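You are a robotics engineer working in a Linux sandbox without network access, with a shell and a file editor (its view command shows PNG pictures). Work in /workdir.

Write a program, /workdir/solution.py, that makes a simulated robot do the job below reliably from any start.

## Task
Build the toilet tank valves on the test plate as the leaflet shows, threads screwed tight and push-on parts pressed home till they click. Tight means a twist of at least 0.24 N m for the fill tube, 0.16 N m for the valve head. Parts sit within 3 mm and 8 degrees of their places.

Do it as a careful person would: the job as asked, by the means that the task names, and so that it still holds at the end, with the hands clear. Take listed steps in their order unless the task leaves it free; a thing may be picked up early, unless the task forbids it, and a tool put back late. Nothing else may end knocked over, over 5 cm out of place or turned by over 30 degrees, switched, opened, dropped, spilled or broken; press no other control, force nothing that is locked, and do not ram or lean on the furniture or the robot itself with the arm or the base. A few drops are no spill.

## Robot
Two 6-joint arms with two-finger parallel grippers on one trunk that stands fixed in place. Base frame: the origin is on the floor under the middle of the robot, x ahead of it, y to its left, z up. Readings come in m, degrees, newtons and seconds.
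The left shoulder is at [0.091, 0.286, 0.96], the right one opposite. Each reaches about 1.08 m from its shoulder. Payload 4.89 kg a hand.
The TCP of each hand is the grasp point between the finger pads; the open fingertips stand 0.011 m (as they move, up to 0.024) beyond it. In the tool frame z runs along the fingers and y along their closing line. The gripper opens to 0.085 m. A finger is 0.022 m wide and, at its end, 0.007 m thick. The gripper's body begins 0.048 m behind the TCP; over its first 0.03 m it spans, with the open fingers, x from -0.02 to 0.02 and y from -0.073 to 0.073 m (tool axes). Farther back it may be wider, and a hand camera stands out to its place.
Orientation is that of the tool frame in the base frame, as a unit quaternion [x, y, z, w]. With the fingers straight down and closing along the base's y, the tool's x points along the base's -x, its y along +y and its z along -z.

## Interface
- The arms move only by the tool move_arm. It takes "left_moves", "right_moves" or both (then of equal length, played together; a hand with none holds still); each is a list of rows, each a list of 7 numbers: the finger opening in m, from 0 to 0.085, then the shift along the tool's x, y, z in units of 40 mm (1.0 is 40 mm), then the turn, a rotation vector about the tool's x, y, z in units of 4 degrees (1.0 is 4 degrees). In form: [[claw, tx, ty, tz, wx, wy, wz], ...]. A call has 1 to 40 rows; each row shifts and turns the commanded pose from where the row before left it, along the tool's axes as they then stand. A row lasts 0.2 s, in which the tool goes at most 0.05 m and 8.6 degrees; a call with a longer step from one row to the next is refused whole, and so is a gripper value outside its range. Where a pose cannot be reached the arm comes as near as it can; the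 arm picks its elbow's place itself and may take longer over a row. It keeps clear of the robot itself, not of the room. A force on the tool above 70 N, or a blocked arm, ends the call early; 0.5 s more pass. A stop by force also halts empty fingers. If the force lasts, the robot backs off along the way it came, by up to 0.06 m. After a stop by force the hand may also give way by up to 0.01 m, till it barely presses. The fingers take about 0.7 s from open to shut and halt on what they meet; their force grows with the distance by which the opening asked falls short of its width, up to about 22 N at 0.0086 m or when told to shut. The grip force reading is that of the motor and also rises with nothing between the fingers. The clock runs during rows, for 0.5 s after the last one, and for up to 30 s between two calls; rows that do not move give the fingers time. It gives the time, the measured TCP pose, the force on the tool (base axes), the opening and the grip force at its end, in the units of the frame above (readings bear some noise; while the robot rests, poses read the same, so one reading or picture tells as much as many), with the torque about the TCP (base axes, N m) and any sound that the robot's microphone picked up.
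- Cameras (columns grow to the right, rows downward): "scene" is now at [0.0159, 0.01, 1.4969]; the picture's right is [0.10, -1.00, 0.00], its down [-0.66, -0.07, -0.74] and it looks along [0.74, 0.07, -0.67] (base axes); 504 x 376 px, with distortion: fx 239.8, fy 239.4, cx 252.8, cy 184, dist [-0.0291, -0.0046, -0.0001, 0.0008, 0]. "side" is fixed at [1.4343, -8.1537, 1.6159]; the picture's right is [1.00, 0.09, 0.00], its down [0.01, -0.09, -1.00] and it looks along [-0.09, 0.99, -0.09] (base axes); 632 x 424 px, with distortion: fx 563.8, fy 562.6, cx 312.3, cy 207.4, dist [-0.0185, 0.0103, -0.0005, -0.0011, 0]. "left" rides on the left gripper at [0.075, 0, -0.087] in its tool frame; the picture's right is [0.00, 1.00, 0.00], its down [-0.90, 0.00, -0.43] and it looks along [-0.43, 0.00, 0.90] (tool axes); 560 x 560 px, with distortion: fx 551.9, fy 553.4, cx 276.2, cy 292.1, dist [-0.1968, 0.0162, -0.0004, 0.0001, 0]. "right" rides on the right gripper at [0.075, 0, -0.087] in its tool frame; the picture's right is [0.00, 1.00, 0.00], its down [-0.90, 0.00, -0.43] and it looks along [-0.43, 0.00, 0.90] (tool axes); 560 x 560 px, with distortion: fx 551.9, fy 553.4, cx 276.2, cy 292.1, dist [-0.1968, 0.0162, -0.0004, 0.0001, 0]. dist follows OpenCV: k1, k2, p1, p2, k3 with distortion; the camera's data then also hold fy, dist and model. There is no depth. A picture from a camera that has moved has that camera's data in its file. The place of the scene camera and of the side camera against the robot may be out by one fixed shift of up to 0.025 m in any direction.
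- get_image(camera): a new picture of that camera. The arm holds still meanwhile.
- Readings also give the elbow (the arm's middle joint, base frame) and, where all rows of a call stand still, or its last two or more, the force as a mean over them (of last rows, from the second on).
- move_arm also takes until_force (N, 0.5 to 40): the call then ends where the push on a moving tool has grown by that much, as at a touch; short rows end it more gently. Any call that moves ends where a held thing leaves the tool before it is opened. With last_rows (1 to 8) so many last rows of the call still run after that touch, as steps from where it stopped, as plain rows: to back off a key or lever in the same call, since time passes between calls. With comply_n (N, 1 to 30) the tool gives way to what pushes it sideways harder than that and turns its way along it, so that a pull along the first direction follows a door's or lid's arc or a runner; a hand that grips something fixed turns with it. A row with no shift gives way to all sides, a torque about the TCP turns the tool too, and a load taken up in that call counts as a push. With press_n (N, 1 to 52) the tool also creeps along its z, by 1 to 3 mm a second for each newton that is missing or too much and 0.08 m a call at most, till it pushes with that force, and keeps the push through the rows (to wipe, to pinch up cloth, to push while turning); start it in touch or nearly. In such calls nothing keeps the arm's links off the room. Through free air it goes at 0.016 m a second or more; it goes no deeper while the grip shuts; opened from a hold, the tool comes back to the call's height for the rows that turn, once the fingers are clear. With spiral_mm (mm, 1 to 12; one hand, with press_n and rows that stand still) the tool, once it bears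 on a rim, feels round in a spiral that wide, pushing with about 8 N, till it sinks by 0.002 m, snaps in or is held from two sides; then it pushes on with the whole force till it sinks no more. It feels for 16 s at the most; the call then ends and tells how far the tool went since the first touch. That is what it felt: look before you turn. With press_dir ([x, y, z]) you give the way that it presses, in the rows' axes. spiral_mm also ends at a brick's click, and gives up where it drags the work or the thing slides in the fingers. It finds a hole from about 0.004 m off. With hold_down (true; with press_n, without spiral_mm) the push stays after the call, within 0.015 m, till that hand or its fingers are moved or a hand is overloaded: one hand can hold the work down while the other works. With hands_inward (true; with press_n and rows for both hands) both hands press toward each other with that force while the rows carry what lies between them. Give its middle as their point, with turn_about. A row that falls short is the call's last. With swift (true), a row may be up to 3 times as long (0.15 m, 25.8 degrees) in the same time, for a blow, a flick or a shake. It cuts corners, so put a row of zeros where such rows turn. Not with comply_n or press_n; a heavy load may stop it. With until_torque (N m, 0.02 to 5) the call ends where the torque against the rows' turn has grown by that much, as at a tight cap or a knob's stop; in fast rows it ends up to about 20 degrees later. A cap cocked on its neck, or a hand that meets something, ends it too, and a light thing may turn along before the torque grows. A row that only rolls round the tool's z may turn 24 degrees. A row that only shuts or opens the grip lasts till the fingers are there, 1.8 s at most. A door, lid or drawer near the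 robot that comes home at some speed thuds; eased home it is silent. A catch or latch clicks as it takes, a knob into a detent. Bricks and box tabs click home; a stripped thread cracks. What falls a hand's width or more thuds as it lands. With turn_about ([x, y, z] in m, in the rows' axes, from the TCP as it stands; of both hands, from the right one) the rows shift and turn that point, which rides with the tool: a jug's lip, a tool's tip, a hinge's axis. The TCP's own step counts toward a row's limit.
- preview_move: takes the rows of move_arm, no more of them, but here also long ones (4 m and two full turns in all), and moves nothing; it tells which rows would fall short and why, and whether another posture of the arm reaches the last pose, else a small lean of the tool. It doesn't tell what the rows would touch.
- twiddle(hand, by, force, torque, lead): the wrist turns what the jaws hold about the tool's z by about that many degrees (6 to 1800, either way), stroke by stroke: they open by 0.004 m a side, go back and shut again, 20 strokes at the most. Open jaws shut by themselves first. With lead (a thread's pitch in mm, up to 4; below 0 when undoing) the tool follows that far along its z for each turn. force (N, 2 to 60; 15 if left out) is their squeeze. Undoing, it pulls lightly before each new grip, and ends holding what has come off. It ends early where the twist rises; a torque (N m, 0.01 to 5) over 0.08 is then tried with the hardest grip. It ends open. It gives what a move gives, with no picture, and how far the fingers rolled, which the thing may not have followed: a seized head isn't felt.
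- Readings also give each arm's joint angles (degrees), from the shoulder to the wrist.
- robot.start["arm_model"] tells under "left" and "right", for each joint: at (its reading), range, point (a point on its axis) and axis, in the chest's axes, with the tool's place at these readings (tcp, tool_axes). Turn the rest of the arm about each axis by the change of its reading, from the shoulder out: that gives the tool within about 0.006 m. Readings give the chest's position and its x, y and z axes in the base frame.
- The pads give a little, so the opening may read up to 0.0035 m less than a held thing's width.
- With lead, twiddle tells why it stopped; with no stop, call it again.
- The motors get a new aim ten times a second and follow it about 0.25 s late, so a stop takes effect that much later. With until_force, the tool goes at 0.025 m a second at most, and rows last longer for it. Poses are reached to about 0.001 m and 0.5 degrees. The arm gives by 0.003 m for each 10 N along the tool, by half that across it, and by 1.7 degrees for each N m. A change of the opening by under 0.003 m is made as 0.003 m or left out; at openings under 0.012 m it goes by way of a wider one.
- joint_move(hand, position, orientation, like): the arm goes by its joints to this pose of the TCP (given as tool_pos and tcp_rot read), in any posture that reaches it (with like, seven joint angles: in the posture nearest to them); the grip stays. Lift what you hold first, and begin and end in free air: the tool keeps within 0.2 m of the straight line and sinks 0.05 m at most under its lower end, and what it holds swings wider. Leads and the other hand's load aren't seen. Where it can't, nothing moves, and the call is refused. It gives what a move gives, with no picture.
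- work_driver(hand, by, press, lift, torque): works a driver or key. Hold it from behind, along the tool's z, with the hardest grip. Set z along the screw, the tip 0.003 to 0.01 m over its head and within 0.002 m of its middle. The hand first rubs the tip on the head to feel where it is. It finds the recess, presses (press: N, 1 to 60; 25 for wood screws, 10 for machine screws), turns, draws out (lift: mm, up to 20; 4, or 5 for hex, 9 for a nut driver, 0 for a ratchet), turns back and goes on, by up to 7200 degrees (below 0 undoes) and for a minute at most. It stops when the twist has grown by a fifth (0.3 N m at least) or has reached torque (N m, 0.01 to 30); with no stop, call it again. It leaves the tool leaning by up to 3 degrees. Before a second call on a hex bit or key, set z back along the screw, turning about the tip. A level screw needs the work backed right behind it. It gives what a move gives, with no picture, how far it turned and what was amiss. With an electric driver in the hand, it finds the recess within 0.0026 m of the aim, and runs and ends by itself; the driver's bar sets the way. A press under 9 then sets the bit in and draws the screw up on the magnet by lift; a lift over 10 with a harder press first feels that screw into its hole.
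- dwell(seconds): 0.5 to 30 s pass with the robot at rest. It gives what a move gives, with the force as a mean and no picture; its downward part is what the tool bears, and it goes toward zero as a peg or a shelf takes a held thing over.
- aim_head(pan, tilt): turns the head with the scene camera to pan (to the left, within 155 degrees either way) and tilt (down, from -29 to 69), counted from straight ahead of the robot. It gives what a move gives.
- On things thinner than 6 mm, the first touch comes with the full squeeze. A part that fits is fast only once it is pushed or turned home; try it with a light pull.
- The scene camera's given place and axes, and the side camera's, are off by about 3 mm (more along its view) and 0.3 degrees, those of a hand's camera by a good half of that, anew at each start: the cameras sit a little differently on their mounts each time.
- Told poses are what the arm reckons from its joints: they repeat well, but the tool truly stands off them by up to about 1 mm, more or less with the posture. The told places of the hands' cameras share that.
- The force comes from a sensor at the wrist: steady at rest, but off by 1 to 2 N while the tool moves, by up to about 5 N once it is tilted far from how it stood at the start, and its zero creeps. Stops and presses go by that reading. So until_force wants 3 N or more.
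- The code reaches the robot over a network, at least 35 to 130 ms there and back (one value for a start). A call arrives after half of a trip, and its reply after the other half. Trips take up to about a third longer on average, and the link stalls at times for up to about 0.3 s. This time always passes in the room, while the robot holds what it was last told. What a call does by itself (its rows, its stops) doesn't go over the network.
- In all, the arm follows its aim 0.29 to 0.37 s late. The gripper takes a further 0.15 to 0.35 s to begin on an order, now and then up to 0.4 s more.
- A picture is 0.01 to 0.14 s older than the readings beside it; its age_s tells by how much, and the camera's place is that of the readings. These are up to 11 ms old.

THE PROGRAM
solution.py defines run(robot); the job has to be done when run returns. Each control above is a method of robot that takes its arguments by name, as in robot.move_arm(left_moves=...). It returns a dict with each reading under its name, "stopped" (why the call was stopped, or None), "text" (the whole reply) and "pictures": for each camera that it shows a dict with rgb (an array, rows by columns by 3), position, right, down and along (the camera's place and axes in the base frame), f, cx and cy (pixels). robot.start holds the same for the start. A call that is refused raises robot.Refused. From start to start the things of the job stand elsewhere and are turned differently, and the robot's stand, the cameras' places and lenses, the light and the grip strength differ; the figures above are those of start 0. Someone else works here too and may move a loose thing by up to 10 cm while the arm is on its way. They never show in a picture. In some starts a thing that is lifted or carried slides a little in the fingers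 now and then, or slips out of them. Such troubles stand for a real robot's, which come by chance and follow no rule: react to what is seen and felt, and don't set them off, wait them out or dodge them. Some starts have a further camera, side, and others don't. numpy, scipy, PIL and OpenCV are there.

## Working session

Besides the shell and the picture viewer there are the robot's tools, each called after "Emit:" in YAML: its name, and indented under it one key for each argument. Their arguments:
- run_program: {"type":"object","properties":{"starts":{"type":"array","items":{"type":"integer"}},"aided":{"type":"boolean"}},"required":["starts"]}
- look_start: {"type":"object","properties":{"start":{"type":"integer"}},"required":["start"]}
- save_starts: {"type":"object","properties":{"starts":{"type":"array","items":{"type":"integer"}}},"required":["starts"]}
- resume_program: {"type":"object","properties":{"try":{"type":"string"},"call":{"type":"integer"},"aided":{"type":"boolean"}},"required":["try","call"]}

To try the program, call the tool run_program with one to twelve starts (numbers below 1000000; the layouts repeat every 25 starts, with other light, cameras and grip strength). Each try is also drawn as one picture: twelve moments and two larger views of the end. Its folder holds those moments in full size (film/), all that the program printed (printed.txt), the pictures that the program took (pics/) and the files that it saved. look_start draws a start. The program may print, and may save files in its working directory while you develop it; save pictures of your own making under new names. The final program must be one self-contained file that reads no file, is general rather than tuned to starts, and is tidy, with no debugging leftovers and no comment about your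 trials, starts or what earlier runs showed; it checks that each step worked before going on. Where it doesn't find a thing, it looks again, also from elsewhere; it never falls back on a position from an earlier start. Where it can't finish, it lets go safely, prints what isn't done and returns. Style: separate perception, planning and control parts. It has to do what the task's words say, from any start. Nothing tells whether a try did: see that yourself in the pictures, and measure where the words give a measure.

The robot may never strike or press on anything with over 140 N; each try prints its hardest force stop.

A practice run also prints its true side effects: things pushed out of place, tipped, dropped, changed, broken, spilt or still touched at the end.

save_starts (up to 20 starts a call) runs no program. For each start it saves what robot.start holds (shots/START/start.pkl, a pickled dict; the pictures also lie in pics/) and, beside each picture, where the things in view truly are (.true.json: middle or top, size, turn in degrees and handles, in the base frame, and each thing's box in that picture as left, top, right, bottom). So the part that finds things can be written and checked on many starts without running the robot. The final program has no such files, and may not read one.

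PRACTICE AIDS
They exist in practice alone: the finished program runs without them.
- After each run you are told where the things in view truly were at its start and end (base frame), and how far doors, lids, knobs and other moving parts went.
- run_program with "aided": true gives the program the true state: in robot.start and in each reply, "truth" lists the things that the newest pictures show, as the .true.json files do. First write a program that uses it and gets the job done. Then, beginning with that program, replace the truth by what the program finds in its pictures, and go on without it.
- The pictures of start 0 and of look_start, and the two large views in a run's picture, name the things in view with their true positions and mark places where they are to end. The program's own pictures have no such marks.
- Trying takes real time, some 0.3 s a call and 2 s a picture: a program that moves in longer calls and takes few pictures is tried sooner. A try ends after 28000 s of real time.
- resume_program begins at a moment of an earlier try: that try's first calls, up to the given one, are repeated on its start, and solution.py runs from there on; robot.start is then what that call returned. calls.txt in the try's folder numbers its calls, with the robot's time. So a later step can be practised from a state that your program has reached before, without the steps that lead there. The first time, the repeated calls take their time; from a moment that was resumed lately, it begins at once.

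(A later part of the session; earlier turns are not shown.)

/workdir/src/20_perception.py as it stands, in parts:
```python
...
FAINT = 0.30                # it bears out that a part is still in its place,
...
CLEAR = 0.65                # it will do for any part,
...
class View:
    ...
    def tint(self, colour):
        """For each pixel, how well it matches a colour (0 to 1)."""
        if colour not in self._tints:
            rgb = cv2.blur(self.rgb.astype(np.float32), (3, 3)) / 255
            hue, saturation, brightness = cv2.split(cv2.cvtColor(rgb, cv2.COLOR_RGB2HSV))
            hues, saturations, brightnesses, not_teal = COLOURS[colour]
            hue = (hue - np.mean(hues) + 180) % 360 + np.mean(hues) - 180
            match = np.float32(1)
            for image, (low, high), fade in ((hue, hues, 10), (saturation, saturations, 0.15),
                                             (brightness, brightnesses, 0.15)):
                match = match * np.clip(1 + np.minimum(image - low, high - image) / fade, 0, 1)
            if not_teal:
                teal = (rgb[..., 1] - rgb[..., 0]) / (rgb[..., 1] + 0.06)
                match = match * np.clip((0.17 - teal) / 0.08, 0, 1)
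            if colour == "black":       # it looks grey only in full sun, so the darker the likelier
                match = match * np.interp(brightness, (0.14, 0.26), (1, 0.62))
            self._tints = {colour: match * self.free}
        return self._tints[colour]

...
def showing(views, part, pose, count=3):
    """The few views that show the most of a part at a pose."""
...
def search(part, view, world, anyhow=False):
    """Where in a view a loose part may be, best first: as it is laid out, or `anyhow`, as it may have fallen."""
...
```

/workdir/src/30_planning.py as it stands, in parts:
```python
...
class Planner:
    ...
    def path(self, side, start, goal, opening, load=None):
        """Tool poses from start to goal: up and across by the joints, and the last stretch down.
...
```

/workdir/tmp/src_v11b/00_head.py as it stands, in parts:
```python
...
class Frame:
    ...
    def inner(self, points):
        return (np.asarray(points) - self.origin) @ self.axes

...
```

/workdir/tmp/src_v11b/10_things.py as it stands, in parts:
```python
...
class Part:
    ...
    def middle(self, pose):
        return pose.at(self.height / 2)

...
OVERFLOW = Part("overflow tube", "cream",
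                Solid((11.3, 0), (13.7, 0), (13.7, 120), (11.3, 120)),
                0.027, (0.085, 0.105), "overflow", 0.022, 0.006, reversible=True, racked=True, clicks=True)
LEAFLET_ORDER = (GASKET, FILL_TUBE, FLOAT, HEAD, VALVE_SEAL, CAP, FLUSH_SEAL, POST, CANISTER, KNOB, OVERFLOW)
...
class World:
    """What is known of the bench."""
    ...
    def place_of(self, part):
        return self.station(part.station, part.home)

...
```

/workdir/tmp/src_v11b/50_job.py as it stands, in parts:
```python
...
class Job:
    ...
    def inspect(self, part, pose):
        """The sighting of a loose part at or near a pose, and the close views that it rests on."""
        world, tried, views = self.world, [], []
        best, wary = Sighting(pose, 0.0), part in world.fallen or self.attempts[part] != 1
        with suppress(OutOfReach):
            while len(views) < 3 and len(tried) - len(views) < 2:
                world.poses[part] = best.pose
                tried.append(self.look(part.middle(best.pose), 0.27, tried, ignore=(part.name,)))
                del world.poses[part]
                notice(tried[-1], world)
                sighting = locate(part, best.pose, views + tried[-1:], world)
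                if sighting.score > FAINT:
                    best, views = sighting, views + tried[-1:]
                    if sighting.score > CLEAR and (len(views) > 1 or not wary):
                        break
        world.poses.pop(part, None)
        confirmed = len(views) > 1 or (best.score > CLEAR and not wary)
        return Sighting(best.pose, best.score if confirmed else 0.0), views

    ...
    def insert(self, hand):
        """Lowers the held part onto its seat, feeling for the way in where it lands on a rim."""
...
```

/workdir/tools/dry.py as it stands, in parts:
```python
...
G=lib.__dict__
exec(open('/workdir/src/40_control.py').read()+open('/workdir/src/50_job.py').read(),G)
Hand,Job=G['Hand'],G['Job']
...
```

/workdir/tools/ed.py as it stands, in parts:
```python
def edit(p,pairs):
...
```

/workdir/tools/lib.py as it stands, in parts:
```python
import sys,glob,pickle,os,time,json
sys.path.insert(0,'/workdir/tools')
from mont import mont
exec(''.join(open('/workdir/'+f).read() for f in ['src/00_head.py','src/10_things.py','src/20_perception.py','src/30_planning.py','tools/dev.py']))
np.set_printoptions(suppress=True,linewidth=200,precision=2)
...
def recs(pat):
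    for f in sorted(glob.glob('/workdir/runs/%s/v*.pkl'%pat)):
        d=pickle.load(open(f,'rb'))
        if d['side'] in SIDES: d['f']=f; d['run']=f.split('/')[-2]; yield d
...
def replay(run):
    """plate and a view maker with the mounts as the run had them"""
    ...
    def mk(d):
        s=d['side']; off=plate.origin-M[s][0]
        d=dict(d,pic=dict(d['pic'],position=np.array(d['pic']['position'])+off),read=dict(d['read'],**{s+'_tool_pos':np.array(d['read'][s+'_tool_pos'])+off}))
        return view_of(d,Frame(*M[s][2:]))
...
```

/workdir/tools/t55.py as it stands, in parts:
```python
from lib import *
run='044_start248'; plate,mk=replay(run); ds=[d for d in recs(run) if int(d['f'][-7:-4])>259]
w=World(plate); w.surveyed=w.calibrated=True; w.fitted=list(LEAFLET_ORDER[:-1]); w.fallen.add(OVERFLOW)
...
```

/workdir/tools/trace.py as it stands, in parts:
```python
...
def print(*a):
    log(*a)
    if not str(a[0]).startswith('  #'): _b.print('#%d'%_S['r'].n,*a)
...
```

View /workdir/tmp/m.png

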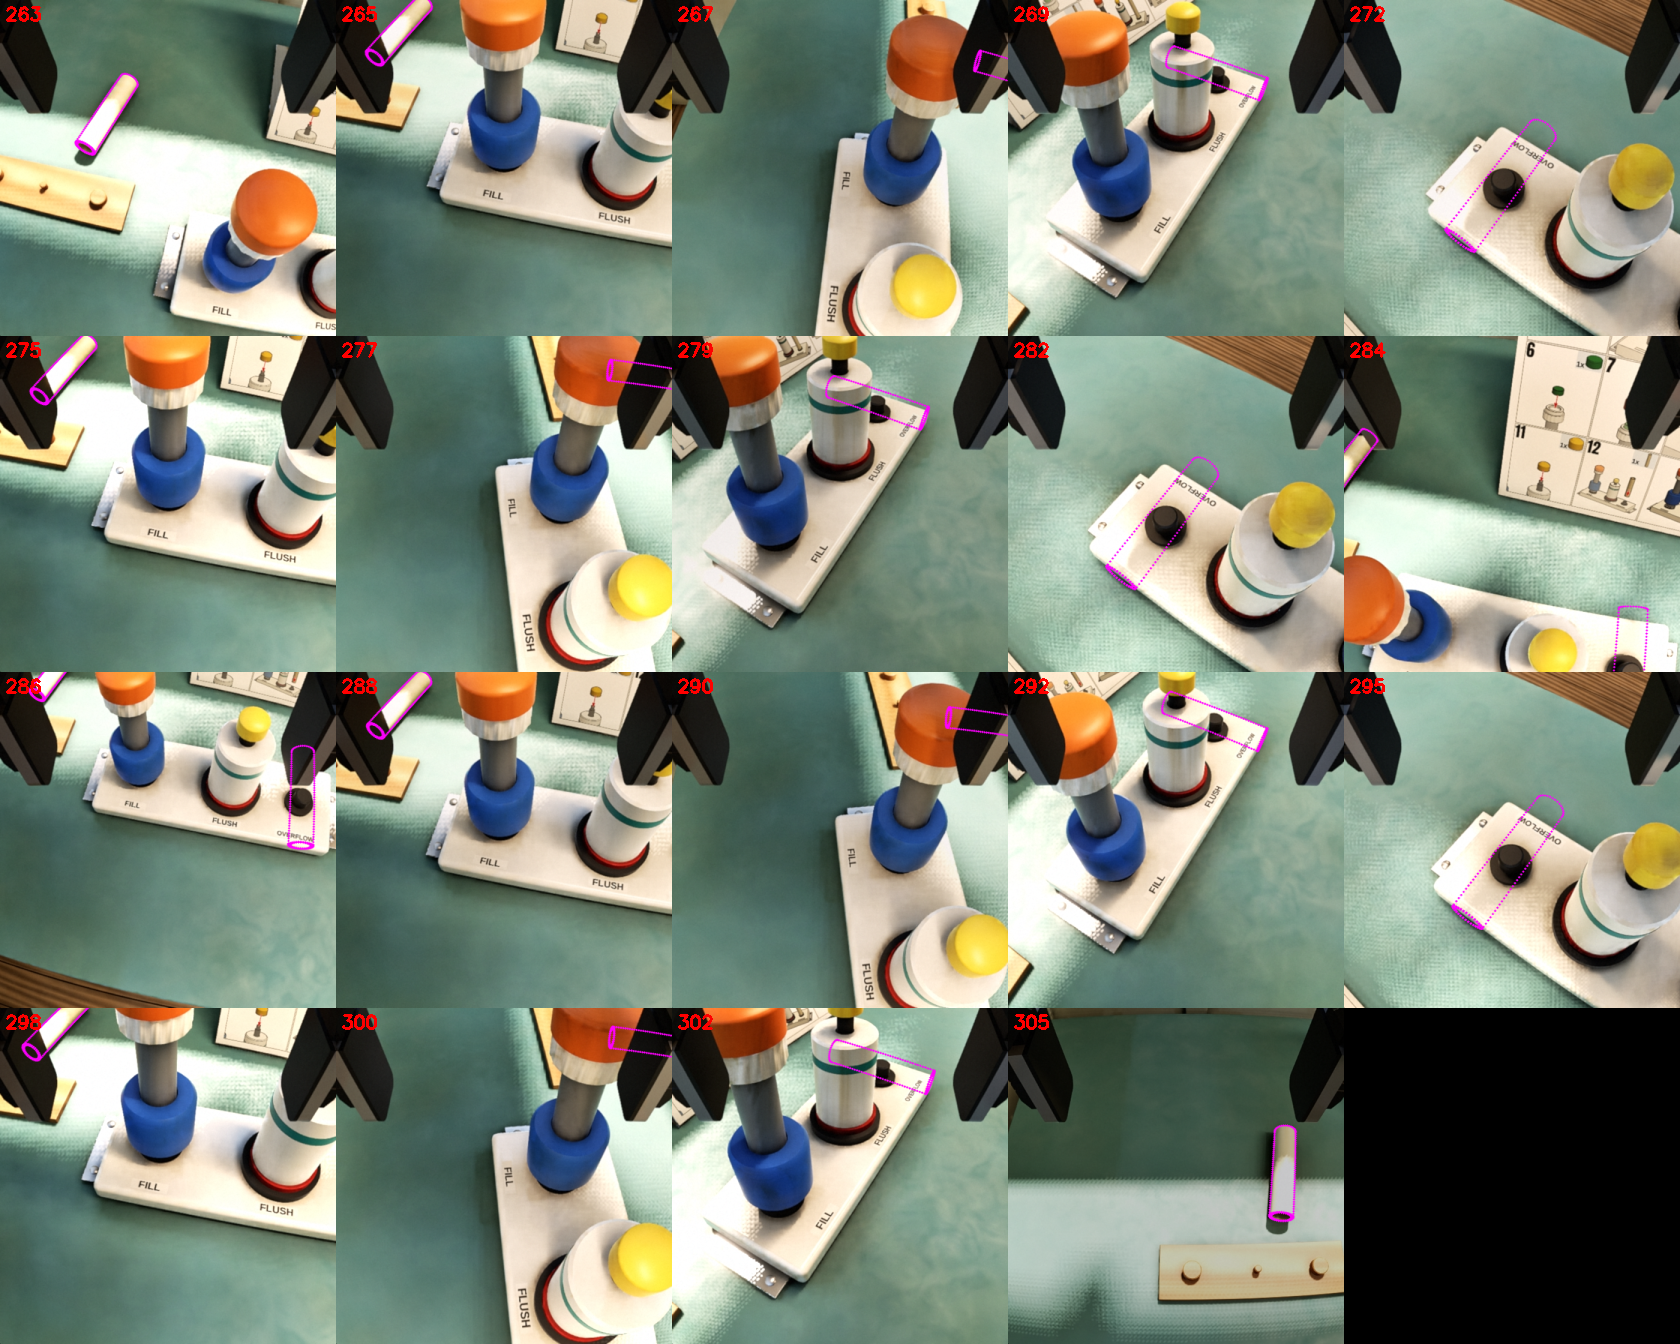

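```bash
cd /workdir; cp -r src tmp/src_v12; cat > tmp/e2.py <<'E'
import sys; sys.path.insert(0,'/workdir/tools')
from ed import edit
edit('src/20_perception.py',[('''            self._tints = {colour''','''            if colour == "cream":       # full sun bleaches it
                match = np.maximum(match, np.interp(rgb.min(-1), (0.80, 0.90), (0, 0.62)))
            self._tints = {colour''')])
edit('src/50_job.py',[('''        world, tried, views = self.world, [], []
        best, wary''','''        world, tried, views, misses = self.world, [], [], 0
        best, wary'''),
('''            while len(views) < 3 and len(tried) - len(views) < 2:''','''            while len(views) < 3 and misses < 2 and len(tried) < 6:'''),
('''                if sighting.score > FAINT:
                    best, views = sighting, views + tried[-1:]
                    if sighting.score > CLEAR and (len(views) > 1 or not wary):
                        break
''','''                if sighting.score <= FAINT:
                    misses += 1
                    continue
                best, views = sighting, showing(views + tried[-1:], part, sighting.pose)
                if sighting.score > CLEAR and (len(views) > 1 or not wary):
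                    break
''')])
E
cat > tools/t56.py <<'E'
from lib import *
run='044_start248'; plate,mk=replay(run); ds=[d for d in recs(run) if int(d['f'][-7:-4])>259]
w=World(plate); w.surveyed=w.calibrated=True; w.fitted=list(LEAFLET_ORDER[:-1]); w.fallen.add(OVERFLOW)
for p in w.fitted: w.poses[p]=w.place_of(p)
for d in ds[:22]:
    v=mk(d); t0=time.time(); f=search(OVERFLOW,v,w,True)[:2]
    print(d['f'][-7:-4],[('%.2f'%s.score,np.round(plate.inner(OVERFLOW.middle(s.pose))*1e3).astype(int).tolist()) for s in f],'%.1fs'%(time.time()-t0))
E
python tools/t56.py > tmp/a.txt; python tmp/e2.py; python tools/t56.py > tmp/b.txt; paste -d'|' tmp/a.txt tmp/b.txt | cut -c1-200; head -30 tools/scores.py; head -20 tools/false3.py
```

```text
263 [('0.58', [-44, 84, 31]), ('0.55', [-44, 84, 31])] 2.8s|263 [('0.79', [167, 274, -12]), ('0.79', [167, 274, -12])] 4.7s
265 [('0.43', [-52, 76, 14]), ('0.39', [-46, 74, 36])] 2.7s|265 [('0.43', [-52, 76, 14]), ('0.39', [-46, 74, 36])] 4.2s
267 [('0.46', [-39, 57, 25]), ('0.44', [-40, 18, 14])] 3.1s|267 [('0.46', [-39, 57, 25]), ('0.44', [-40, 18, 14])] 3.5s
269 [('0.53', [-2, -90, 20]), ('0.52', [-2, -90, 20])] 3.3s|269 [('0.53', [-2, -90, 20]), ('0.52', [-2, -90, 20])] 4.7s
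272 [('0.38', [45, -42, 14]), ('0.33', [50, -60, 37])] 2.9s|272 [('0.38', [45, -42, 14]), ('0.31', [-53, -37, 9])] 3.6s
275 [('0.72', [186, 6, -13]), ('0.62', [195, 5, -12])] 2.9s|275 [('0.72', [186, 6, -13]), ('0.62', [195, 5, -12])] 4.5s
277 [('0.48', [-43, 51, 26]), ('0.40', [-43, 30, 26])] 3.1s|277 [('0.48', [-43, 51, 26]), ('0.40', [-43, 30, 26])] 3.5s
279 [('0.61', [-50, 90, 26]), ('0.51', [-46, 90, 14])] 4.3s|279 [('0.61', [-50, 90, 26]), ('0.51', [-46, 90, 14])] 3.8s
282 [('0.39', [47, -60, 38]), ('0.38', [45, -40, 14])] 4.2s|282 [('0.42', [47, -60, 38]), ('0.41', [48, -33, 38])] 3.7s
284 [('0.51', [184, -84, -12]), ('0.40', [329, -24, -12])] 4.2s|284 [('0.51', [184, -84, -12]), ('0.40', [329, -24, -12])] 4.6s
286 [('0.48', [-54, 78, 37]), ('0.46', [-52, 75, 13])] 4.0s|286 [('0.48', [-54, 78, 37]), ('0.46', [-52, 75, 13])] 3.7s
288 [('0.70', [195, 6, -12]), ('0.70', [195, 6, -12])] 3.5s|288 [('0.70', [195, 6, -12]), ('0.70', [195, 6, -12])] 4.4s
290 [('0.48', [-43, 53, 27]), ('0.44', [-43, 46, 38])] 3.6s|290 [('0.48', [-43, 53, 27]), ('0.44', [-43, 46, 38])] 3.7s
292 [('0.59', [0, -98, 19]), ('0.53', [-49, 90, 38])] 3.3s|292 [('0.59', [0, -98, 19]), ('0.53', [-49, 90, 38])] 5.1s
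295 [('0.41', [48, -71, 35]), ('0.36', [45, -49, 14])] 3.3s|295 [('0.45', [48, -71, 35]), ('0.36', [45, -49, 14])] 4.3s
298 [('0.50', [188, 6, -13]), ('0.50', [188, 6, -13])] 2.7s|298 [('0.50', [188, 6, -13]), ('0.50', [188, 6, -13])] 4.2s
300 [('0.43', [-43, 45, 37]), ('0.42', [-42, 21, 24])] 3.2s|300 [('0.43', [-43, 45, 37]), ('0.42', [-42, 50, 27])] 4.1s
302 [('0.53', [-49, 91, 25]), ('0.30', [-51, 94, 29])] 3.2s|302 [('0.53', [-49, 91, 25]), ('0.30', [-51, 94, 29])] 4.3s
305 [('0.36', [32, 365, -12]), ('0.36', [32, 365, -12])] 0.9s|305 [('0.36', [32, 365, -12]), ('0.36', [32, 365, -12])] 0.7s
307 [('0.47', [33, 363, -12]), ('0.44', [33, 362, -12])] 0.7s|307 [('0.47', [33, 363, -12]), ('0.44', [33, 362, -12])] 0.5s
309 [('0.25', [32, 304, -12]), ('0.24', [32, 304, -12])] 0.7s|309 [('0.25', [32, 304, -12]), ('0.24', [32, 304, -12])] 0.6s
311 [('0.44', [34, 367, -12]), ('0.44', [34, 367, -12])] 0.9s|311 [('0.44', [34, 367, -12]), ('0.44', [34, 367, -12])] 0.7s
import glob,re,sys,collections,numpy as np
S=collections.defaultdict(list); H=collections.defaultdict(list); T=collections.defaultdict(list)
for f in sorted(sum([glob.glob('/workdir/runs/%s_start*/log.txt'%r) for r in sys.argv[1:]],[])):
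    cur=None; first=False
    for l in open(f):
        if l.startswith('== find'): cur=re.match(r'== find (.*) #',l).group(1); first=True
        elif l.startswith(' locate') and first: S[cur].append(float(l.split()[1])); first=False
        elif l.startswith(' held'): H[cur].append(float(l.split()[1]))
        elif l.startswith(' seated'): T[cur].append(float(l.split()[1]))
for k in S:
    q=lambda a:' '.join('%.2f'%v for v in np.percentile(a,[0,5,25,50]))
    print('%-15s n%3d locate %s | held %s | seated %s'%(k,len(S[k]),q(S[k]),q(H[k]),q(T[k])))
import glob,re,sys,collections,numpy as np
out=[]
for f in sorted(glob.glob('/workdir/runs/0[12]*_start*/log.txt')):
    cur=None; L=[]
    for l in open(f):
        if l.startswith('== find'): cur=re.match(r'== find (.*) #',l).group(1); L=[]
        elif l.startswith(' locate'):
            g=re.findall(r'\[(.*?)\]',l)
            try: L.append((float(l.split()[1]),int(l.split()[2]),np.array(g[0].split(','),float),np.array(g[1].split(','),float)))
            except Exception: pass
        elif l.startswith((' found','Stopped')):
            g=re.findall(r'\[(.*?)\]',l)
            try: p=np.array(g[0].split(),float) if g else np.full(3,9e9)
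            except Exception: continue
            for s,n,b,a in L:
                if n>1 and s>0.25 and a[2]>95 and b[2]<-15 and np.linalg.norm((b-p)[:2])>30: out.append((s,n,f.split('/')[-2],cur,b,a))
for o in sorted(out,key=lambda o:-o[0])[:30]: print(*o)
```

```bash
cd /workdir; cat tools/stage_drop.py; cat tools/build.sh; ls runs | sed 's/_start.*//' | uniq -c | tail -22 | tr '\n' ' '; df -h /workdir | tail -1
```

```text
# ---- staged: every part is let go once somewhere on its way
_dropped=set(); _tr=Hand.travel
def _travel(h,goal,**k):
    if h.part is not None and h.part not in _dropped:
        if 'rng' not in _S: _S['rng']=np.random.default_rng(int(abs(_S['r'].start['right_tool_pos'][0])*1e4)+SEED)
        _dropped.add(h.part)
        way,down=h.planner.path(h.side,h.tool,goal,max(h.width,h.opening),part_spheres(h.part,h.hold))
        pts=way+down; n=int(_S['rng'].integers(len(pts)//4,len(pts)+1))
        h.follow([(t,0.04) for t in pts[:n]])
        o=h.opening; log('DROP',h.part.name,n,len(pts),h.planner.world.plate.inner(h.tool.carry(h.hold).base)*1e3)
        h.grip(min(h.part.width+0.012,WIDEST)); h.follow([],wait=3)
        raise Trouble('(staged drop)')
    return _tr(h,goal,**k)
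Hand.travel=_travel
_print=print
def print(*a):
    if '(staged' in str(a[0]): log(*a)
    else: _print(*a)
SEED=0
#!/bin/bash
cd /workdir
if [ "$1" = final ]; then cat src/*.py > solution.py; else cat src/*.py tools/dev.py tools/trace.py "$@" > solution.py; fi
python -m py_compile solution.py && wc -l solution.py
      4 018      11 019       2 020       2 021      12 022      12 028      12 029      12 030      12 031      12 032      12 033      12 034       1 035       6 036      12 037      12 038      12 039       1 040       6 041       6 042      12 043       6 044 /dev/vda        252G   16G   66G  20% /
```

```bash
cd /workdir; tools/build.sh tools/stage_drop.py
```

```text
2230 solution.py
```

Emit:
run_program:
  starts: [248,249,250,251,252,253]
  aided: true

```text
start 248: the program ran to its end; ended at 608 s after 177 calls; force stops 0; side effects: tank float on the floor; picture: runs/045_start248/film.png
truly, at the start (base frame, m): shank gasket middle [0.952, -0.067, 0.745], turned 0.0 degrees; float cup middle [0.7, -0.243, 0.764], turned -159.0 degrees; valve seal middle [0.729, 0.192, 0.746], turned 111.0 degrees; flush seal middle [0.683, -0.455, 0.745], turned -166.0 degrees; flush canister middle [0.804, -0.418, 0.782], turned -90.0 degrees; fill tube middle [0.683, 0.069, 0.756], turned -101.0 degrees; valve head middle [0.766, 0.032, 0.753], turned 99.0 degrees; valve cap middle [0.664, -0.058, 0.751], turned 145.0 degrees; guide post middle [0.87, 0.15, 0.81], turned -90.0 degrees; stop knob middle [0.681, -0.381, 0.749], turned 91.0 degrees; overflow tube middle [0.87, 0.08, 0.808], turned -90.0 degrees
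truly, at the end (base frame, m): float cup middle [0.061, -0.936, 0.029], turned -113.0 degrees; valve seal middle [0.729, 0.192, 0.746], turned 111.0 degrees; flush seal middle [0.683, -0.455, 0.745], turned -166.0 degrees; flush canister middle [0.804, -0.418, 0.782], turned -90.0 degrees; fill tube middle [0.82, -0.075, 0.843], turned 160.0 degrees; valve head middle [0.766, 0.031, 0.753], turned 99.0 degrees; valve cap middle [0.664, -0.058, 0.751], turned 145.0 degrees; guide post middle [0.87, 0.15, 0.81], turned -90.0 degrees; stop knob middle [0.681, -0.381, 0.749], turned 91.0 degrees; overflow tube middle [0.87, 0.08, 0.808], turned -90.0 degrees
#176 Stopped: the float cup was not found.
#176 Not fitted: float cup, valve head, valve seal, valve cap, flush seal, guide post, flush canister, stop knob, overflow tube.
#177 END 608s

start 249: the program ran to its end; ended at 1700 s after 626 calls; force stops 0; side effects: none; picture: runs/045_start249/film.png
truly, at the start (base frame, m): shank gasket middle [0.865, 0.024, 0.745], turned 37.0 degrees; float cup middle [0.762, 0.28, 0.764], turned -116.0 degrees; valve seal middle [0.737, -0.12, 0.746], turned -57.0 degrees; flush seal middle [0.833, -0.519, 0.745], turned 132.0 degrees; flush canister middle [0.63, -0.24, 0.782], turned -159.0 degrees; fill tube middle [0.962, 0.031, 0.756], turned -66.0 degrees; valve head middle [0.695, -0.01, 0.753], turned -25.0 degrees; valve cap middle [0.652, 0.126, 0.751], turned 27.0 degrees; guide post middle [0.87, 0.15, 0.81], turned -90.0 degrees; stop knob middle [0.701, -0.373, 0.749], turned 154.0 degrees; overflow tube middle [0.87, 0.08, 0.808], turned -90.0 degrees
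truly, at the end (base frame, m): shank gasket middle [0.819, -0.075, 0.771], turned 4.0 degrees; float cup middle [0.819, -0.074, 0.812], turned 108.0 degrees; valve seal middle [0.82, -0.075, 0.927], turned -38.0 degrees; flush seal middle [0.819, -0.185, 0.777], turned -91.0 degrees; flush canister middle [0.821, -0.185, 0.825], turned 57.0 degrees; fill tube middle [0.82, -0.075, 0.843], turned -161.0 degrees; valve head middle [0.82, -0.075, 0.912], turned -9.0 degrees; valve cap middle [0.82, -0.075, 0.928], turned 18.0 degrees; guide post middle [0.82, -0.185, 0.835], turned 79.0 degrees; stop knob middle [0.82, -0.185, 0.895], turned -131.0 degrees; overflow tube middle [1.057, 0.111, 0.754], turned 166.0 degrees
#105 fill tube: it left the fingers
#186 float cup: it left the fingers
#371 SHIFTED guide post 150
#435 flush canister: it is no longer where it was
#525 stop knob: it left the fingers
#552 PUSH from top stop knob
#569 SHIFTED overflow tube 197
#569 overflow tube: no hand has room to take it
#575 overflow tube: no hand has room to take it
#581 overflow tube: no hand has room to take it
#587 overflow tube: no hand has room to take it
#593 overflow tube: no hand has room to take it
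#599 overflow tube: no hand has room to take it
#605 overflow tube: no hand has room to take it
#611 overflow tube: no hand has room to take it
#617 overflow tube: no hand has room to take it
#623 overflow tube: no hand has room to take it
#625 Stopped: the overflow tube could not be fitted.
#625 Not fitted: overflow tube.
#626 END 1700s

start 250: the program ran to its end; ended at 1753 s after 546 calls; force stops 0; side effects: tank canister on the floor; picture: runs/045_start250/film.png
truly, at the start (base frame, m): shank gasket middle [0.69, -0.226, 0.745], turned -102.0 degrees; float cup middle [1.028, 0.078, 0.764], turned -172.0 degrees; valve seal middle [0.768, 0.26, 0.746], turned -27.0 degrees; flush seal middle [0.762, -0.331, 0.745], turned -142.0 degrees; flush canister middle [0.694, -0.071, 0.782], turned -165.0 degrees; fill tube middle [0.698, 0.077, 0.756], turned 96.0 degrees; valve head middle [0.782, 0.364, 0.753], turned 69.0 degrees; valve cap middle [1.011, 0.235, 0.751], turned -167.0 degrees; guide post middle [0.92, 0.25, 0.81], turned -90.0 degrees; stop knob middle [0.772, -0.055, 0.749], turned 127.0 degrees; overflow tube middle [0.92, 0.18, 0.808], turned -90.0 degrees
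truly, at the end (base frame, m): shank gasket middle [0.87, 0.025, 0.771], turned -80.0 degrees; float cup middle [0.869, 0.025, 0.812], turned 178.0 degrees; valve seal middle [0.87, 0.025, 0.927], turned -38.0 degrees; flush seal middle [0.87, -0.085, 0.777], turned -96.0 degrees; flush canister middle [-0.218, 0.619, 0.027], turned -49.0 degrees; fill tube middle [0.87, 0.025, 0.843], turned 12.0 degrees; valve head middle [0.87, 0.025, 0.912], turned 3.0 degrees; valve cap middle [0.87, 0.025, 0.928], turned -109.0 degrees; guide post middle [0.87, -0.085, 0.835], turned -93.0 degrees; stop knob middle [0.77, -0.054, 0.749], turned 128.0 degrees; overflow tube middle [0.92, 0.18, 0.808], turned -90.0 degrees
#545 Stopped: the flush canister was not found.
#545 Not fitted: flush canister, stop knob, overflow tube.
#546 END 1752s

start 251: the program ran to its end; ended at 1459 s after 531 calls; force stops 0; side effects: none; picture: runs/045_start251/film.png
truly, at the start (base frame, m): shank gasket middle [0.706, 0.109, 0.745], turned -74.0 degrees; float cup middle [0.745, 0.243, 0.764], turned -99.0 degrees; valve seal middle [0.615, 0.069, 0.746], turned 75.0 degrees; flush seal middle [0.851, -0.262, 0.745], turned -79.0 degrees; flush canister middle [0.694, 0.001, 0.782], turned -39.0 degrees; fill tube middle [0.658, 0.385, 0.756], turned 72.0 degrees; valve head middle [0.765, 0.337, 0.753], turned 125.0 degrees; valve cap middle [0.997, 0.369, 0.751], turned -49.0 degrees; guide post middle [0.87, 0.3, 0.81], turned -90.0 degrees; stop knob middle [0.657, -0.3, 0.749], turned 162.0 degrees; overflow tube middle [0.87, 0.23, 0.808], turned -90.0 degrees
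truly, at the end (base frame, m): shank gasket middle [0.82, 0.076, 0.771], turned -92.0 degrees; float cup middle [0.82, 0.076, 0.812], turned 84.0 degrees; valve seal middle [0.819, 0.075, 0.927], turned 80.0 degrees; flush seal middle [0.82, -0.035, 0.777], turned 18.0 degrees; flush canister middle [0.821, -0.035, 0.825], turned -126.0 degrees; fill tube middle [0.82, 0.075, 0.843], turned 147.0 degrees; valve head middle [0.82, 0.075, 0.912], turned 103.0 degrees; valve cap middle [0.82, 0.075, 0.928], turned -71.0 degrees; guide post middle [0.82, -0.035, 0.835], turned 20.0 degrees; stop knob middle [0.82, -0.035, 0.895], turned 169.0 degrees; overflow tube middle [0.82, -0.12, 0.832], turned 16.0 degrees
#400 flush canister: it left the fingers
#531 END 1459s

start 252: the program ran to its end; ended at 920 s after 248 calls; force stops 0; side effects: tank float on the floor; picture: runs/045_start252/film.png
truly, at the start (base frame, m): shank gasket middle [0.766, 0.112, 0.745], turned -22.0 degrees; float cup middle [0.685, -0.031, 0.764], turned 39.0 degrees; valve seal middle [0.704, 0.088, 0.746], turned -170.0 degrees; flush seal middle [0.649, -0.345, 0.745], turned 41.0 degrees; flush canister middle [0.946, -0.105, 0.782], turned 168.0 degrees; fill tube middle [0.743, 0.312, 0.756], turned 47.0 degrees; valve head middle [0.639, 0.085, 0.753], turned -41.0 degrees; valve cap middle [0.691, 0.198, 0.751], turned -98.0 degrees; guide post middle [0.87, 0.2, 0.81], turned -90.0 degrees; stop knob middle [0.971, -0.366, 0.749], turned -9.0 degrees; overflow tube middle [0.87, 0.13, 0.808], turned -90.0 degrees
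truly, at the end (base frame, m): shank gasket middle [0.819, -0.024, 0.771], turned 0.0 degrees; valve seal middle [0.704, 0.088, 0.746], turned -170.0 degrees; flush seal middle [0.649, -0.345, 0.745], turned 41.0 degrees; flush canister middle [0.946, -0.105, 0.782], turned 168.0 degrees; fill tube middle [0.82, -0.025, 0.843], turned 143.0 degrees; valve head middle [0.639, 0.085, 0.753], turned -41.0 degrees; valve cap middle [0.691, 0.198, 0.751], turned -98.0 degrees; guide post middle [0.87, 0.2, 0.81], turned -90.0 degrees; stop knob middle [0.971, -0.366, 0.749], turned -9.0 degrees; overflow tube middle [0.87, 0.13, 0.808], turned -90.0 degrees
#247 Stopped: the float cup was not found.
#247 Not fitted: float cup, valve head, valve seal, valve cap, flush seal, guide post, flush canister, stop knob, overflow tube.
#248 END 919s

start 253: the program ran to its end; ended at 2594 s after 666 calls; force stops 0; side effects: tank gasket on the floor; picture: runs/045_start253/film.png
truly, at the start (base frame, m): shank gasket middle [0.699, 0.322, 0.745], turned -113.0 degrees; float cup middle [0.43, 0.48, 0.764], turned -165.0 degrees; valve seal middle [0.381, 0.599, 0.746], turned 70.0 degrees; flush seal middle [0.525, 0.384, 0.745], turned -143.0 degrees; flush canister middle [0.779, 0.112, 0.782], turned 75.0 degrees; fill tube middle [0.545, 0.532, 0.756], turned 19.0 degrees; valve head middle [0.462, 0.632, 0.753], turned 125.0 degrees; valve cap middle [0.714, 0.612, 0.751], turned -27.0 degrees; guide post middle [0.544, 0.686, 0.81], turned -45.0 degrees; stop knob middle [0.949, 0.294, 0.749], turned 130.0 degrees; overflow tube middle [0.594, 0.636, 0.808], turned -45.0 degrees
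truly, at the end (base frame, m): float cup middle [0.43, 0.48, 0.764], turned -165.0 degrees; flush seal middle [0.525, 0.384, 0.745], turned -143.0 degrees; flush canister middle [0.779, 0.112, 0.782], turned 75.0 degrees; fill tube middle [0.545, 0.532, 0.756], turned 19.0 degrees; valve head middle [0.462, 0.632, 0.753], turned 125.0 degrees; valve cap middle [0.714, 0.612, 0.751], turned -27.0 degrees; stop knob middle [0.949, 0.294, 0.749], turned 130.0 degrees; overflow tube middle [0.594, 0.636, 0.808], turned -45.0 degrees
#190 shank gasket: it is no longer where it was
#338 shank gasket: it is no longer where it was
#498 shank gasket: it is no longer where it was
#665 Stopped: the shank gasket was not found.
#665 Not fitted: shank gasket, fill tube, float cup, valve head, valve seal, valve cap, flush seal, guide post, flush canister, stop knob, overflow tube.
#666 END 2594s
```

```bash
cd /workdir; for s in 248 249 250 251 252 253; do echo == $s; grep "DROP" runs/045_start$s/log.txt | tr '\n' ';' | cut -c1-700; echo; done; cat tools/slips.py; python tools/slips.py 2>&1 | tail -70 | cut -c1-170
```

```text
== 248
DROP shank gasket 4 9 [ 87.  104.3  45.6];DROP fill tube 7 26 [-75.9 306.5  51.2];DROP float cup 6 16 [-116.2   52.    42. ];

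== 249
DROP shank gasket 8 23 [ 66.6 176.  104. ];DROP fill tube 14 21 [-11.4 194.9  98. ];DROP float cup 6 24 [-94.  346.9  26. ];DROP valve head 6 12 [-83.2 115.2  97.8];DROP valve seal 13 13 [ -0.6  94.6 169.5];DROP valve cap 9 22 [-139.3   81.2   24.9];DROP flush seal 13 17 [ 30.  -39.2  66.1];DROP guide post 32 38 [ -1.3 -12.9 138.5];DROP flush canister 10 12 [-22.   -7.8 166.4];DROP stop knob 8 12 [   8.7 -121.1   96.2];

== 250
DROP shank gasket 8 15 [-84.7  -2.3  47.1];DROP fill tube 16 31 [-111.    72.8   40.5];DROP float cup 4 12 [156.1 148.7  59.2];DROP valve head 18 24 [-97.9  69.7 113.5];DROP valve seal 6 21 [-125.1  205.4   35.3];DROP valve cap 8 17 [124.9 226.4  79.1];DROP flush seal 9 13 [-80.4 -65.6  45.7];DROP guide post 10 20 [-89.  170.3  35.4];DROP flush canister 12 15 [ -3.1 -64.1 145.1];

== 251
DROP shank gasket 4 8 [-51.7 109.4  68.7];DROP fill tube 24 35 [-125.   176.4   35.2];DROP float cup 11 14 [-16.7 146.8 168.6];DROP valve head 18 19 [ -0.9  95.6 168.7];DROP valve seal 11 20 [-204.5   88.6  204.4];DROP valve cap 12 20 [ 94.7 130.4 115.7];DROP flush seal 5 13 [  26.8 -140.7   65.5];DROP guide post 15 18 [-59.6  34.5  49.9];DROP flush canister 5 11 [-83.4 -38.5  95.9];DROP stop knob 13 17 [ 35.1 -91.9 135.9];DROP overflow tube 18 20 [-66.5 -72.6  50.3];

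== 252
DROP shank gasket 3 8 [-28.2 179.1  47.8];DROP fill tube 35 36 [-1.8 95.3 60.7];DROP float cup 5 13 [-81.5 144.4  78.4];

== 253
DROP shank gasket 7 10 [-12.6  69.6  83.2];

import glob,re,numpy as np
from scipy.spatial.transform import Rotation
np.set_printoptions(precision=0,suppress=True)
for f in sorted(glob.glob('/workdir/runs/0*_start*/log.txt')):
    L=open(f).read().split('\n'); m=re.search(r'calibrate \S+ \[(.*?)\] (\S+)','\n'.join(L))
    if not m or 'DROP' in '\n'.join(L): continue
    o=np.array(m.group(1).split(),float); R=Rotation.from_euler('z',float(m.group(2)),degrees=True).as_matrix()
    for i,l in enumerate(L):
        if 'left the tool' in l and 'w 0.0 ' in l+' ' or 'left the tool' in l and 'left the fingers' in ' '.join(L[i+1:i+3]):
            nxt=[k for k in L[i+1:i+4] if 'left the fingers' in k]
            if not nxt: continue
            p=(np.array(eval(re.search(r'(\[[-0-9., ]+\]) F',l).group(1)))*1e3-o)@R
            fo=next((k for k in L[i:] if k.startswith((' found','Stopped'))),'')
            g=re.findall(r'\[(.*?)\]',fo)
            if g:
                q=np.array(g[0].split(),float); ax=np.array(g[1].split(),float)
                print(f.split('/')[-2],nxt[0].split(':')[0],'at',p[:2],'h %.0f'%(p[2]+26-24),'went %.0f'%np.linalg.norm((q-p)[:2]),'to',q,'az %.0f'%ax[2])
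            else: print(f.split('/')[-2],nxt[0].split(':')[0],'at',p[:2],'h %.0f'%(p[2]+2),fo)
015_start11 valve cap at [-23. 397.] h 34 went 2 to [-22. 395. -26.] az 100
016_start7 flush seal at [ -41. -236.] h -1 went 1 to [ -41. -237.  -26.] az 100
016_start7 flush seal at [ -41. -236.] h 24 went 1 to [ -41. -237.  -26.] az 100
019_start18 fill tube at [-142. -400.] h 143 went 123 to [ -20. -410.   -6.] az -5
019_start23 float cup at [-125.  -69.] h 234 went 41 to [-92. -94. -26.] az 100
019_start23 stop knob at [ -94. -170.] h 196 went 143 to [-111. -312.  -26.] az 100
022_start25 valve seal at [-102.  328.] h 35 went 1 to [-102.  328.  -26.] az 100
022_start32 valve cap at [-136.  106.] h 194 went 12 to [-144.   98.  -26.] az 100
022_start36 guide post at [ 50. 243.] h 325 went 41 to [ 91. 244. -14.] az -5
028_start44 stop knob at [  -7. -163.] h 192 went 225 to [ -64. -381.   -8.] az -100
028_start44 stop knob at [-128.   30.] h 171 Stopped: the stop knob was not found.
029_start44 valve cap at [-38. 185.] h 193 went 23 to [-49. 206. -26.] az 100
029_start45 fill tube at [112. 202.] h 163 Stopped: the fill tube was not found.
029_start49 flush seal at [  13. -350.] h 16 went 1 to [  14. -349.  -26.] az 100
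030_start58 fill tube at [-156.  186.] h 80 went 83 to [-73. 192.  -6.] az -6
030_start58 flush seal at [  1. -15.] h 55 went 1 to [ -0. -16.   8.] az 100
030_start65 shank gasket at [73. 59.] h 58 went 51 to [114.  28. -26.] az 100
030_start69 float cup at [-86. 137.] h 152 went 51 to [-132.  158.  -26.] az 100
031_start71 shank gasket at [ 1. 97.] h 50 went 2 to [ 1. 95.  0.] az 100
031_start71 fill tube at [-140.  193.] h 37 went 45 to [-136.  238.   -7.] az -4
031_start73 fill tube at [-140.  160.] h 78 went 142 to [-109.  298.   -8.] az -2
031_start79 fill tube at [-13. 164.] h 146 went 154 to [-23. 317.  -7.] az 4
031_start79 fill tube at [-66. 355.] h 74 went 69 to [-31. 414.  -6.] az -6
032_start84 flush canister at [ 80. -27.] h 162 went 88 to [ 123. -104.  -26.] az 100
033_start182 valve cap at [-136.  104.] h 29 went 1 to [-135.  104.  -26.] az 100
033_start183 valve cap at [-147.  352.] h 59 went 61 to [-160.  411.  -26.] az 100
033_start183 stop knob at [  51. -100.] h 123 went 181 to [ 169. -237.  -13.] az 1
033_start184 flush seal at [-24. -18.] h 68 went 101 to [-86. -98. -26.] az 100
037_start216 valve seal at [-207.  126.] h 93 went 2 to [-206.  129.  -26.] az 100
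037_start216 valve seal at [-95. 124.] h 189 went 33 to [-118.  101.  -26.] az 100
037_start218 float cup at [79. 52.] h 177 went 43 to [122.  47. -26.] az 100
037_start218 stop knob at [ -73. -105.] h 92 went 154 to [-113. -253.   -8.] az -100
037_start220 fill tube at [-209.  318.] h 92 went 114 to [-95. 315.  -6.] az -5
037_start220 stop knob at [ 39. -46.] h 170 went 132 to [  72. -174.  -19.] az 97
037_start220 overflow tube at [-92. -97.] h 160 went 59 to [-127.  -50.  -26.] az 100
037_start220 overflow tube at [ -15. -106.] h 164 went 62 to [-75. -94. -26.] az 100
038_start191 float cup at [-101.  102.] h 103 went 19 to [-115.   89.  -26.] az 100
038_start191 valve seal at [-206.  126.] h 156 went 1 to [-206.  125.  -26.] az 100
038_start199 float cup at [-61. 301.] h 75 went 25 to [-45. 320.   3.] az -0
042_start233 stop knob it left the fingers at [ -11. -268.] h 65 went 108 to [  97. -274.  -26.] az 100
042_start233 stop knob it left the fingers at [  24. -281.] h 68 went 71 to [ -39. -248.   -8.] az -100
042_start233 stop knob it left the fingers at [  21. -371.] h 94 went 192 to [ 135. -216.   -8.] az -100
042_start234 stop knob it left the fingers at [ -6. 313.] h 19 went 12 to [  6. 316. -26.] az 100
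042_start234 stop knob it left the fingers at [ 85. -77.] h 78 went 113 to [ 91.  35. -13.] az 13
042_start234 stop knob it left the fingers at [  38. -333.] h 68 went 24 to [  44. -310.   -8.] az -100
042_start234 stop knob it left the fingers at [  28. -349.] h 54 went 115 to [  54. -237.   -8.] az -100
042_start236 stop knob it left the fingers at [ -27. -268.] h 69 went 90 to [ -17. -179.   -8.] az -100
042_start236 stop knob it left the fingers at [  17. -411.] h 51 
043_start243 valve seal at [-134.  287.] h 34 went 0 to [-134.  287.  -26.] az 100
043_start244 overflow tube at [114.  66.] h 157 went 69 to [ 91. 131. -26.] az 100
043_start244 overflow tube at [129.  11.] h 144 went 59 to [134.  70. -26.] az 100
043_start246 shank gasket at [-56. 102.] h 88 went 45 to [-100.  111.  -26.] az 100
044_start248 overflow tube at [ 89. 174.] h 173 went 165 to [227. 263. -12.] az 0
```

```bash
cd /workdir; for r in $(grep -l DROP runs/*/log.txt); do echo $r $(grep -c DROP $r) $(grep -h Stopped $r); done; sed -n '/find overflow/,$p' runs/045_start249/log.txt | cut -c1-170 | head -24
```

```text
runs/018_start12/log.txt 2 Stopped: the fill tube could not be fitted.
runs/018_start13/log.txt 11
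runs/018_start14/log.txt 1 Stopped: the shank gasket could not be fitted.
runs/018_start8/log.txt 1 Stopped: the shank gasket could not be fitted.
runs/045_start248/log.txt 3 Stopped: the float cup was not found.
runs/045_start249/log.txt 10 Stopped: the overflow tube could not be fitted.
runs/045_start250/log.txt 9 Stopped: the flush canister was not found.
runs/045_start251/log.txt 11
runs/045_start252/log.txt 3 Stopped: the float cup was not found.
runs/045_start253/log.txt 1 Stopped: the shank gasket was not found.
== find overflow tube #558
 locate 0.00 1 (array([ 49.9, 251. , -18. ]), array([ -0.,  -0., 100.])) err [-187.2  -30.    54.1] tilt 90
 locate 0.27 1 (array([244.8, 181.6, -18. ]), array([  0.,   0., 100.])) err [  7.7 -99.6  54.1] tilt 90
 locate 0.97 1 (array([224. , 222.1, -13.8]), array([20.8, 97.8,  2.4])) err [-0.6 -0.3 -0.2] tilt 90
 locate 0.82 2 (array([222.6, 222.5, -12.5]), array([23.2, 97.3,  0.2])) err [-0.5 -0.2 -0.3] tilt 90
 found 2 views score 0.82 [222.6 222.5 -12.5] [23.2 97.3  0.2] err [-0.5 -0.2 -0.3] tilt 90
SHIFTED overflow tube 197
overflow tube: no hand has room to take it
== find overflow tube #571
 locate 0.95 1 (array([222.4, 222.7, -12.4]), array([23.2, 97.3,  0.2])) err [-0.7 -0.  -0.2] tilt 90
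 locate 0.82 2 (array([222.6, 222.7, -12.6]), array([23.1, 97.3,  0.3])) err [-0.6 -0.1 -0.3] tilt 90
 found 2 views score 0.82 [222.6 222.7 -12.6] [23.1 97.3  0.3] err [-0.6 -0.1 -0.3] tilt 90
overflow tube: no hand has room to take it
== find overflow tube #577
 locate 0.94 1 (array([222.6, 222.8, -12.1]), array([23.1, 97.3,  0.2])) err [-0.6  0.   0.1] tilt 90
 locate 0.80 2 (array([250.5, 339.6, -12.2]), array([-23.1, -97.3,  -0.2])) err [-0.4  0.1 -0.2] tilt 90
 found 2 views score 0.81 [250.5 339.6 -12.2] [-23.1 -97.3  -0.2] err [-0.4  0.1 -0.2] tilt 90
overflow tube: no hand has room to take it
== find overflow tube #583
 locate 0.97 1 (array([250.3, 339.4, -12. ]), array([-23.1, -97.3,  -0.2])) err [-0.5 -0.1 -0.1] tilt 90
 locate 0.80 2 (array([222.8, 222.6, -12.5]), array([23.1, 97.3,  0.1])) err [-0.4 -0.1 -0.3] tilt 90
 found 2 views score 0.80 [222.8 222.6 -12.5] [23.1 97.3  0.1] err [-0.4 -0.1 -0.3] tilt 90
overflow tube: no hand has room to take it
== find overflow tube #589
```

```bash
cd /workdir; for s in 248 252; do echo == $s; sed -n '/find float/,$p' runs/045_start$s/log.txt | cut -c1-170 | head -22; done; echo == 253;  sed -n '/find shank/,$p' runs/045_start253/log.txt | cut -c1-170 | grep -v "^  #" | head -16; grep -c locate runs/045_start253/log.txt; grep -B3 -A2 found runs/045_start253/log.txt | grep "found\|take" | cut -c1-150
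```

```text
== 248
== find float cup #129
 locate 0.89 1 (array([-120.4,  -72.2,  -26. ]), array([ -0.,  -0., 100.])) err [-0.9  1.1 -0.3] tilt 0
 found 1 views score 0.89 [-120.4  -72.2  -26. ] [ -0.  -0. 100.] err [-0.9  1.1 -0.3] tilt 0
 take left tilt 45 h 36 x 0 d 12 open 72 spot None cost 0.8
  #134 483s l 3 {'until_force': 8} [0.6945, -0.2383, 0.8298] F [-0.2, -3.5, -0.3] Tz 0.33 w 0.0723 0.0  
  #137 487s l 10 {'until_force': 6} [0.6945, -0.2377, 0.7827] F [-0.5, -3.5, -0.7] Tz 0.34 w 0.0723 0.0  
  #139 492s l 7 {'until_force': 12} [0.6943, -0.2378, 0.8124] F [-0.2, -3.4, -1.3] Tz 0.3 w 0.0563 33.5  
 held 0.89 moved [-0.1  0.1  0.1] 0.2 err [-0.6  0.6 -1. ] tilt 0
DROP float cup 6 16 [-116.2   52.    42. ]
float cup: (staged drop)
  #144 498s l 1  [0.6978, -0.1147, 0.851] F [-0.7, -3.4, -0.3] Tz 0.34 w 0.0723 0.1  ['heard: thud, thud']
== find float cup #145
 seated 0.00 [0. 0. 0.] err [758.4 861.4 782.7] tilt 90
 seated 0.00 [0. 0. 0.] err [758.4 861.4 782.7] tilt 90
 seated 0.00 [0. 0. 0.] err [758.4 861.4 782.7] tilt 90
 seated 0.00 [0. 0. 0.] err [758.4 861.4 782.7] tilt 90
 seated 0.00 [0. 0. 0.] err [758.4 861.4 782.7] tilt 90
 seated 0.00 [0. 0. 0.] err [758.4 861.4 782.7] tilt 90
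Stopped: the float cup was not found.
Not fitted: float cup, valve head, valve seal, valve cap, flush seal, guide post, flush canister, stop knob, overflow tube.
END 608s
== 252
== find float cup #200
 locate 0.92 1 (array([-135.3,   89.4,  -26. ]), array([ -0.,  -0., 100.])) err [0.7 0.1 1.8] tilt 0
 found 1 views score 0.92 [-135.3   89.4  -26. ] [ -0.  -0. 100.] err [0.7 0.1 1.8] tilt 0
 take right tilt 45 h 36 x 0 d 12 open 72 spot None cost 0.8
  #204 791s r 3 {'until_force': 8} [0.6808, -0.0334, 0.8294] F [0.3, -2.3, 1.7] Tz 0.24 w 0.0726 0.1  
  #207 795s r 10 {'until_force': 6} [0.6804, -0.0329, 0.7833] F [0.9, -1.9, 1.8] Tz 0.22 w 0.0726 0.0  
  #209 799s r 7 {'until_force': 12} [0.6802, -0.0329, 0.8131] F [0.9, -2.1, 0.9] Tz 0.23 w 0.0581 30.6  
 held 0.93 moved [1.2 0.1 0.8] 0.0 err [ 1.1 -0.7  0.9] tilt 0
DROP float cup 5 13 [-81.5 144.4  78.4]
  #212 803s r 1  [0.7342, 0.0223, 0.8894] F [0.5, -2.2, 1.1] Tz 0.21 w 0.068 0.2  ['heard: thud']
float cup: (staged drop)
== find float cup #215
 seated 0.00 [0. 0. 0.] err [-493.1   67.   785.8] tilt 90
 seated 0.00 [0. 0. 0.] err [-493.1   67.   785.8] tilt 90
 seated 0.00 [0. 0. 0.] err [-493.1   67.   785.8] tilt 90
NOTICE overflow tube [ 51.2 247.1 -18. ] [ 50.3 250.2 -18. ] err [ 1.7 -2.7  1.8] tilt 0
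NOTICE overflow tube [ 51.3 250.3 -18. ] [ 51.2 247.1 -18. ] err [1.8 0.5 1.8] tilt 0
 seated 0.00 [0. 0. 0.] err [-493.1   67.   785.8] tilt 90
 seated 0.00 [0. 0. 0.] err [-493.1   67.   785.8] tilt 90
 seated 0.00 [0. 0. 0.] err [-493.1   67.   785.8] tilt 90
Stopped: the float cup was not found.
Not fitted: float cup, valve head, valve seal, valve cap, flush seal, guide post, flush canister, stop knob, overflow tube.
== 253
== find shank gasket #36
 locate 0.92 1 (array([-97.5, -47. , -26. ]), array([  0.,  -0., 100.])) err [-0.1  1.3 -1.4] tilt 0
 found 1 views score 0.92 [-97.5 -47.  -26. ] [  0.  -0. 100.] err [-0.1  1.3 -1.4] tilt 0
 take left tilt 0 h 2 x 0 d 0 open 57 spot None cost 0.0
 held 0.62 moved [ 0.1 -0.   0.1] 0.0 err [-0.5  0.4 -1.6] tilt 0
DROP shank gasket 7 10 [-12.6  69.6  83.2]
shank gasket: (staged drop)
== find shank gasket #51
 seated 0.10 [-0.5  0.1 -1.7] err [ 674.8 -101.3  747.9] tilt 90
 seated 0.07 [-0.4 -0.1 -2.8] err [ 674.9 -101.5  746.8] tilt 90
 locate 0.44 1 (array([ -4.2, -99.3,   6.4]), array([37.6, 23.1, 89.7])) err [ 811.6 -240.6  755.5] tilt 90
 locate 0.42 2 (array([ -4.1, -97.8,   7.5]), array([39.4, 23.1, 89. ])) err [ 810.7 -239.4  756.6] tilt 90
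 locate 0.34 3 (array([ -4. , -97.8,   7.5]), array([40.4, 22.1, 88.8])) err [ 810.8 -239.3  756.6] tilt 90
 locate 0.39 1 (array([ -1.7, -96.5,   7. ]), array([ 41.7, -31. ,  85.5])) err [ 811.6 -239.4  755.9] tilt 90
 locate 0.40 2 (array([ -2.1, -96.3,   7.5]), array([ 40.9, -32.4,  85.3])) err [ 811.1 -239.5  756.4] tilt 90
 locate 0.38 3 (array([ -3.7, -97.4,   7.7]), array([47.5, 13.2, 87. ])) err [ 811.  -239.3  756.7] tilt 90
236
 found 1 views score 0.92 [-97.5 -47.  -26. ] [  0.  -0. 100.] err [-0.1  1.3 -1.4] tilt 0
 take left tilt 0 h 2 x 0 d 0 open 57 spot None cost 0.0
 found 3 views score 0.44 [-44.4 339.7 -26. ] [  0.   0. 100.] err [470.7  40.1 723.6] tilt 90
 take left tilt 0 h 2 x 0 d 0 open 57 spot None cost 1.2
 found 3 views score 0.54 [-46.  339.4  -9.4] [ -9.9  40.1 -91.1] err [469.3  40.5 731.3] tilt 90
 take left tilt 122 h 4 x -6 d 0 open 57 spot (array([-176.7,    3.3,   -5. ]), array([  -0., -100.,    0.])) cost 3.6
 found 3 views score 0.46 [-48.8 339.  -16.5] [27.5 27.1 92.2] err [469.4  37.7 732.7] tilt 90
 take left tilt 13 h 3 x 4 d 0 open 57 spot None cost 1.8
Stopped: the shank gasket was not found.
```

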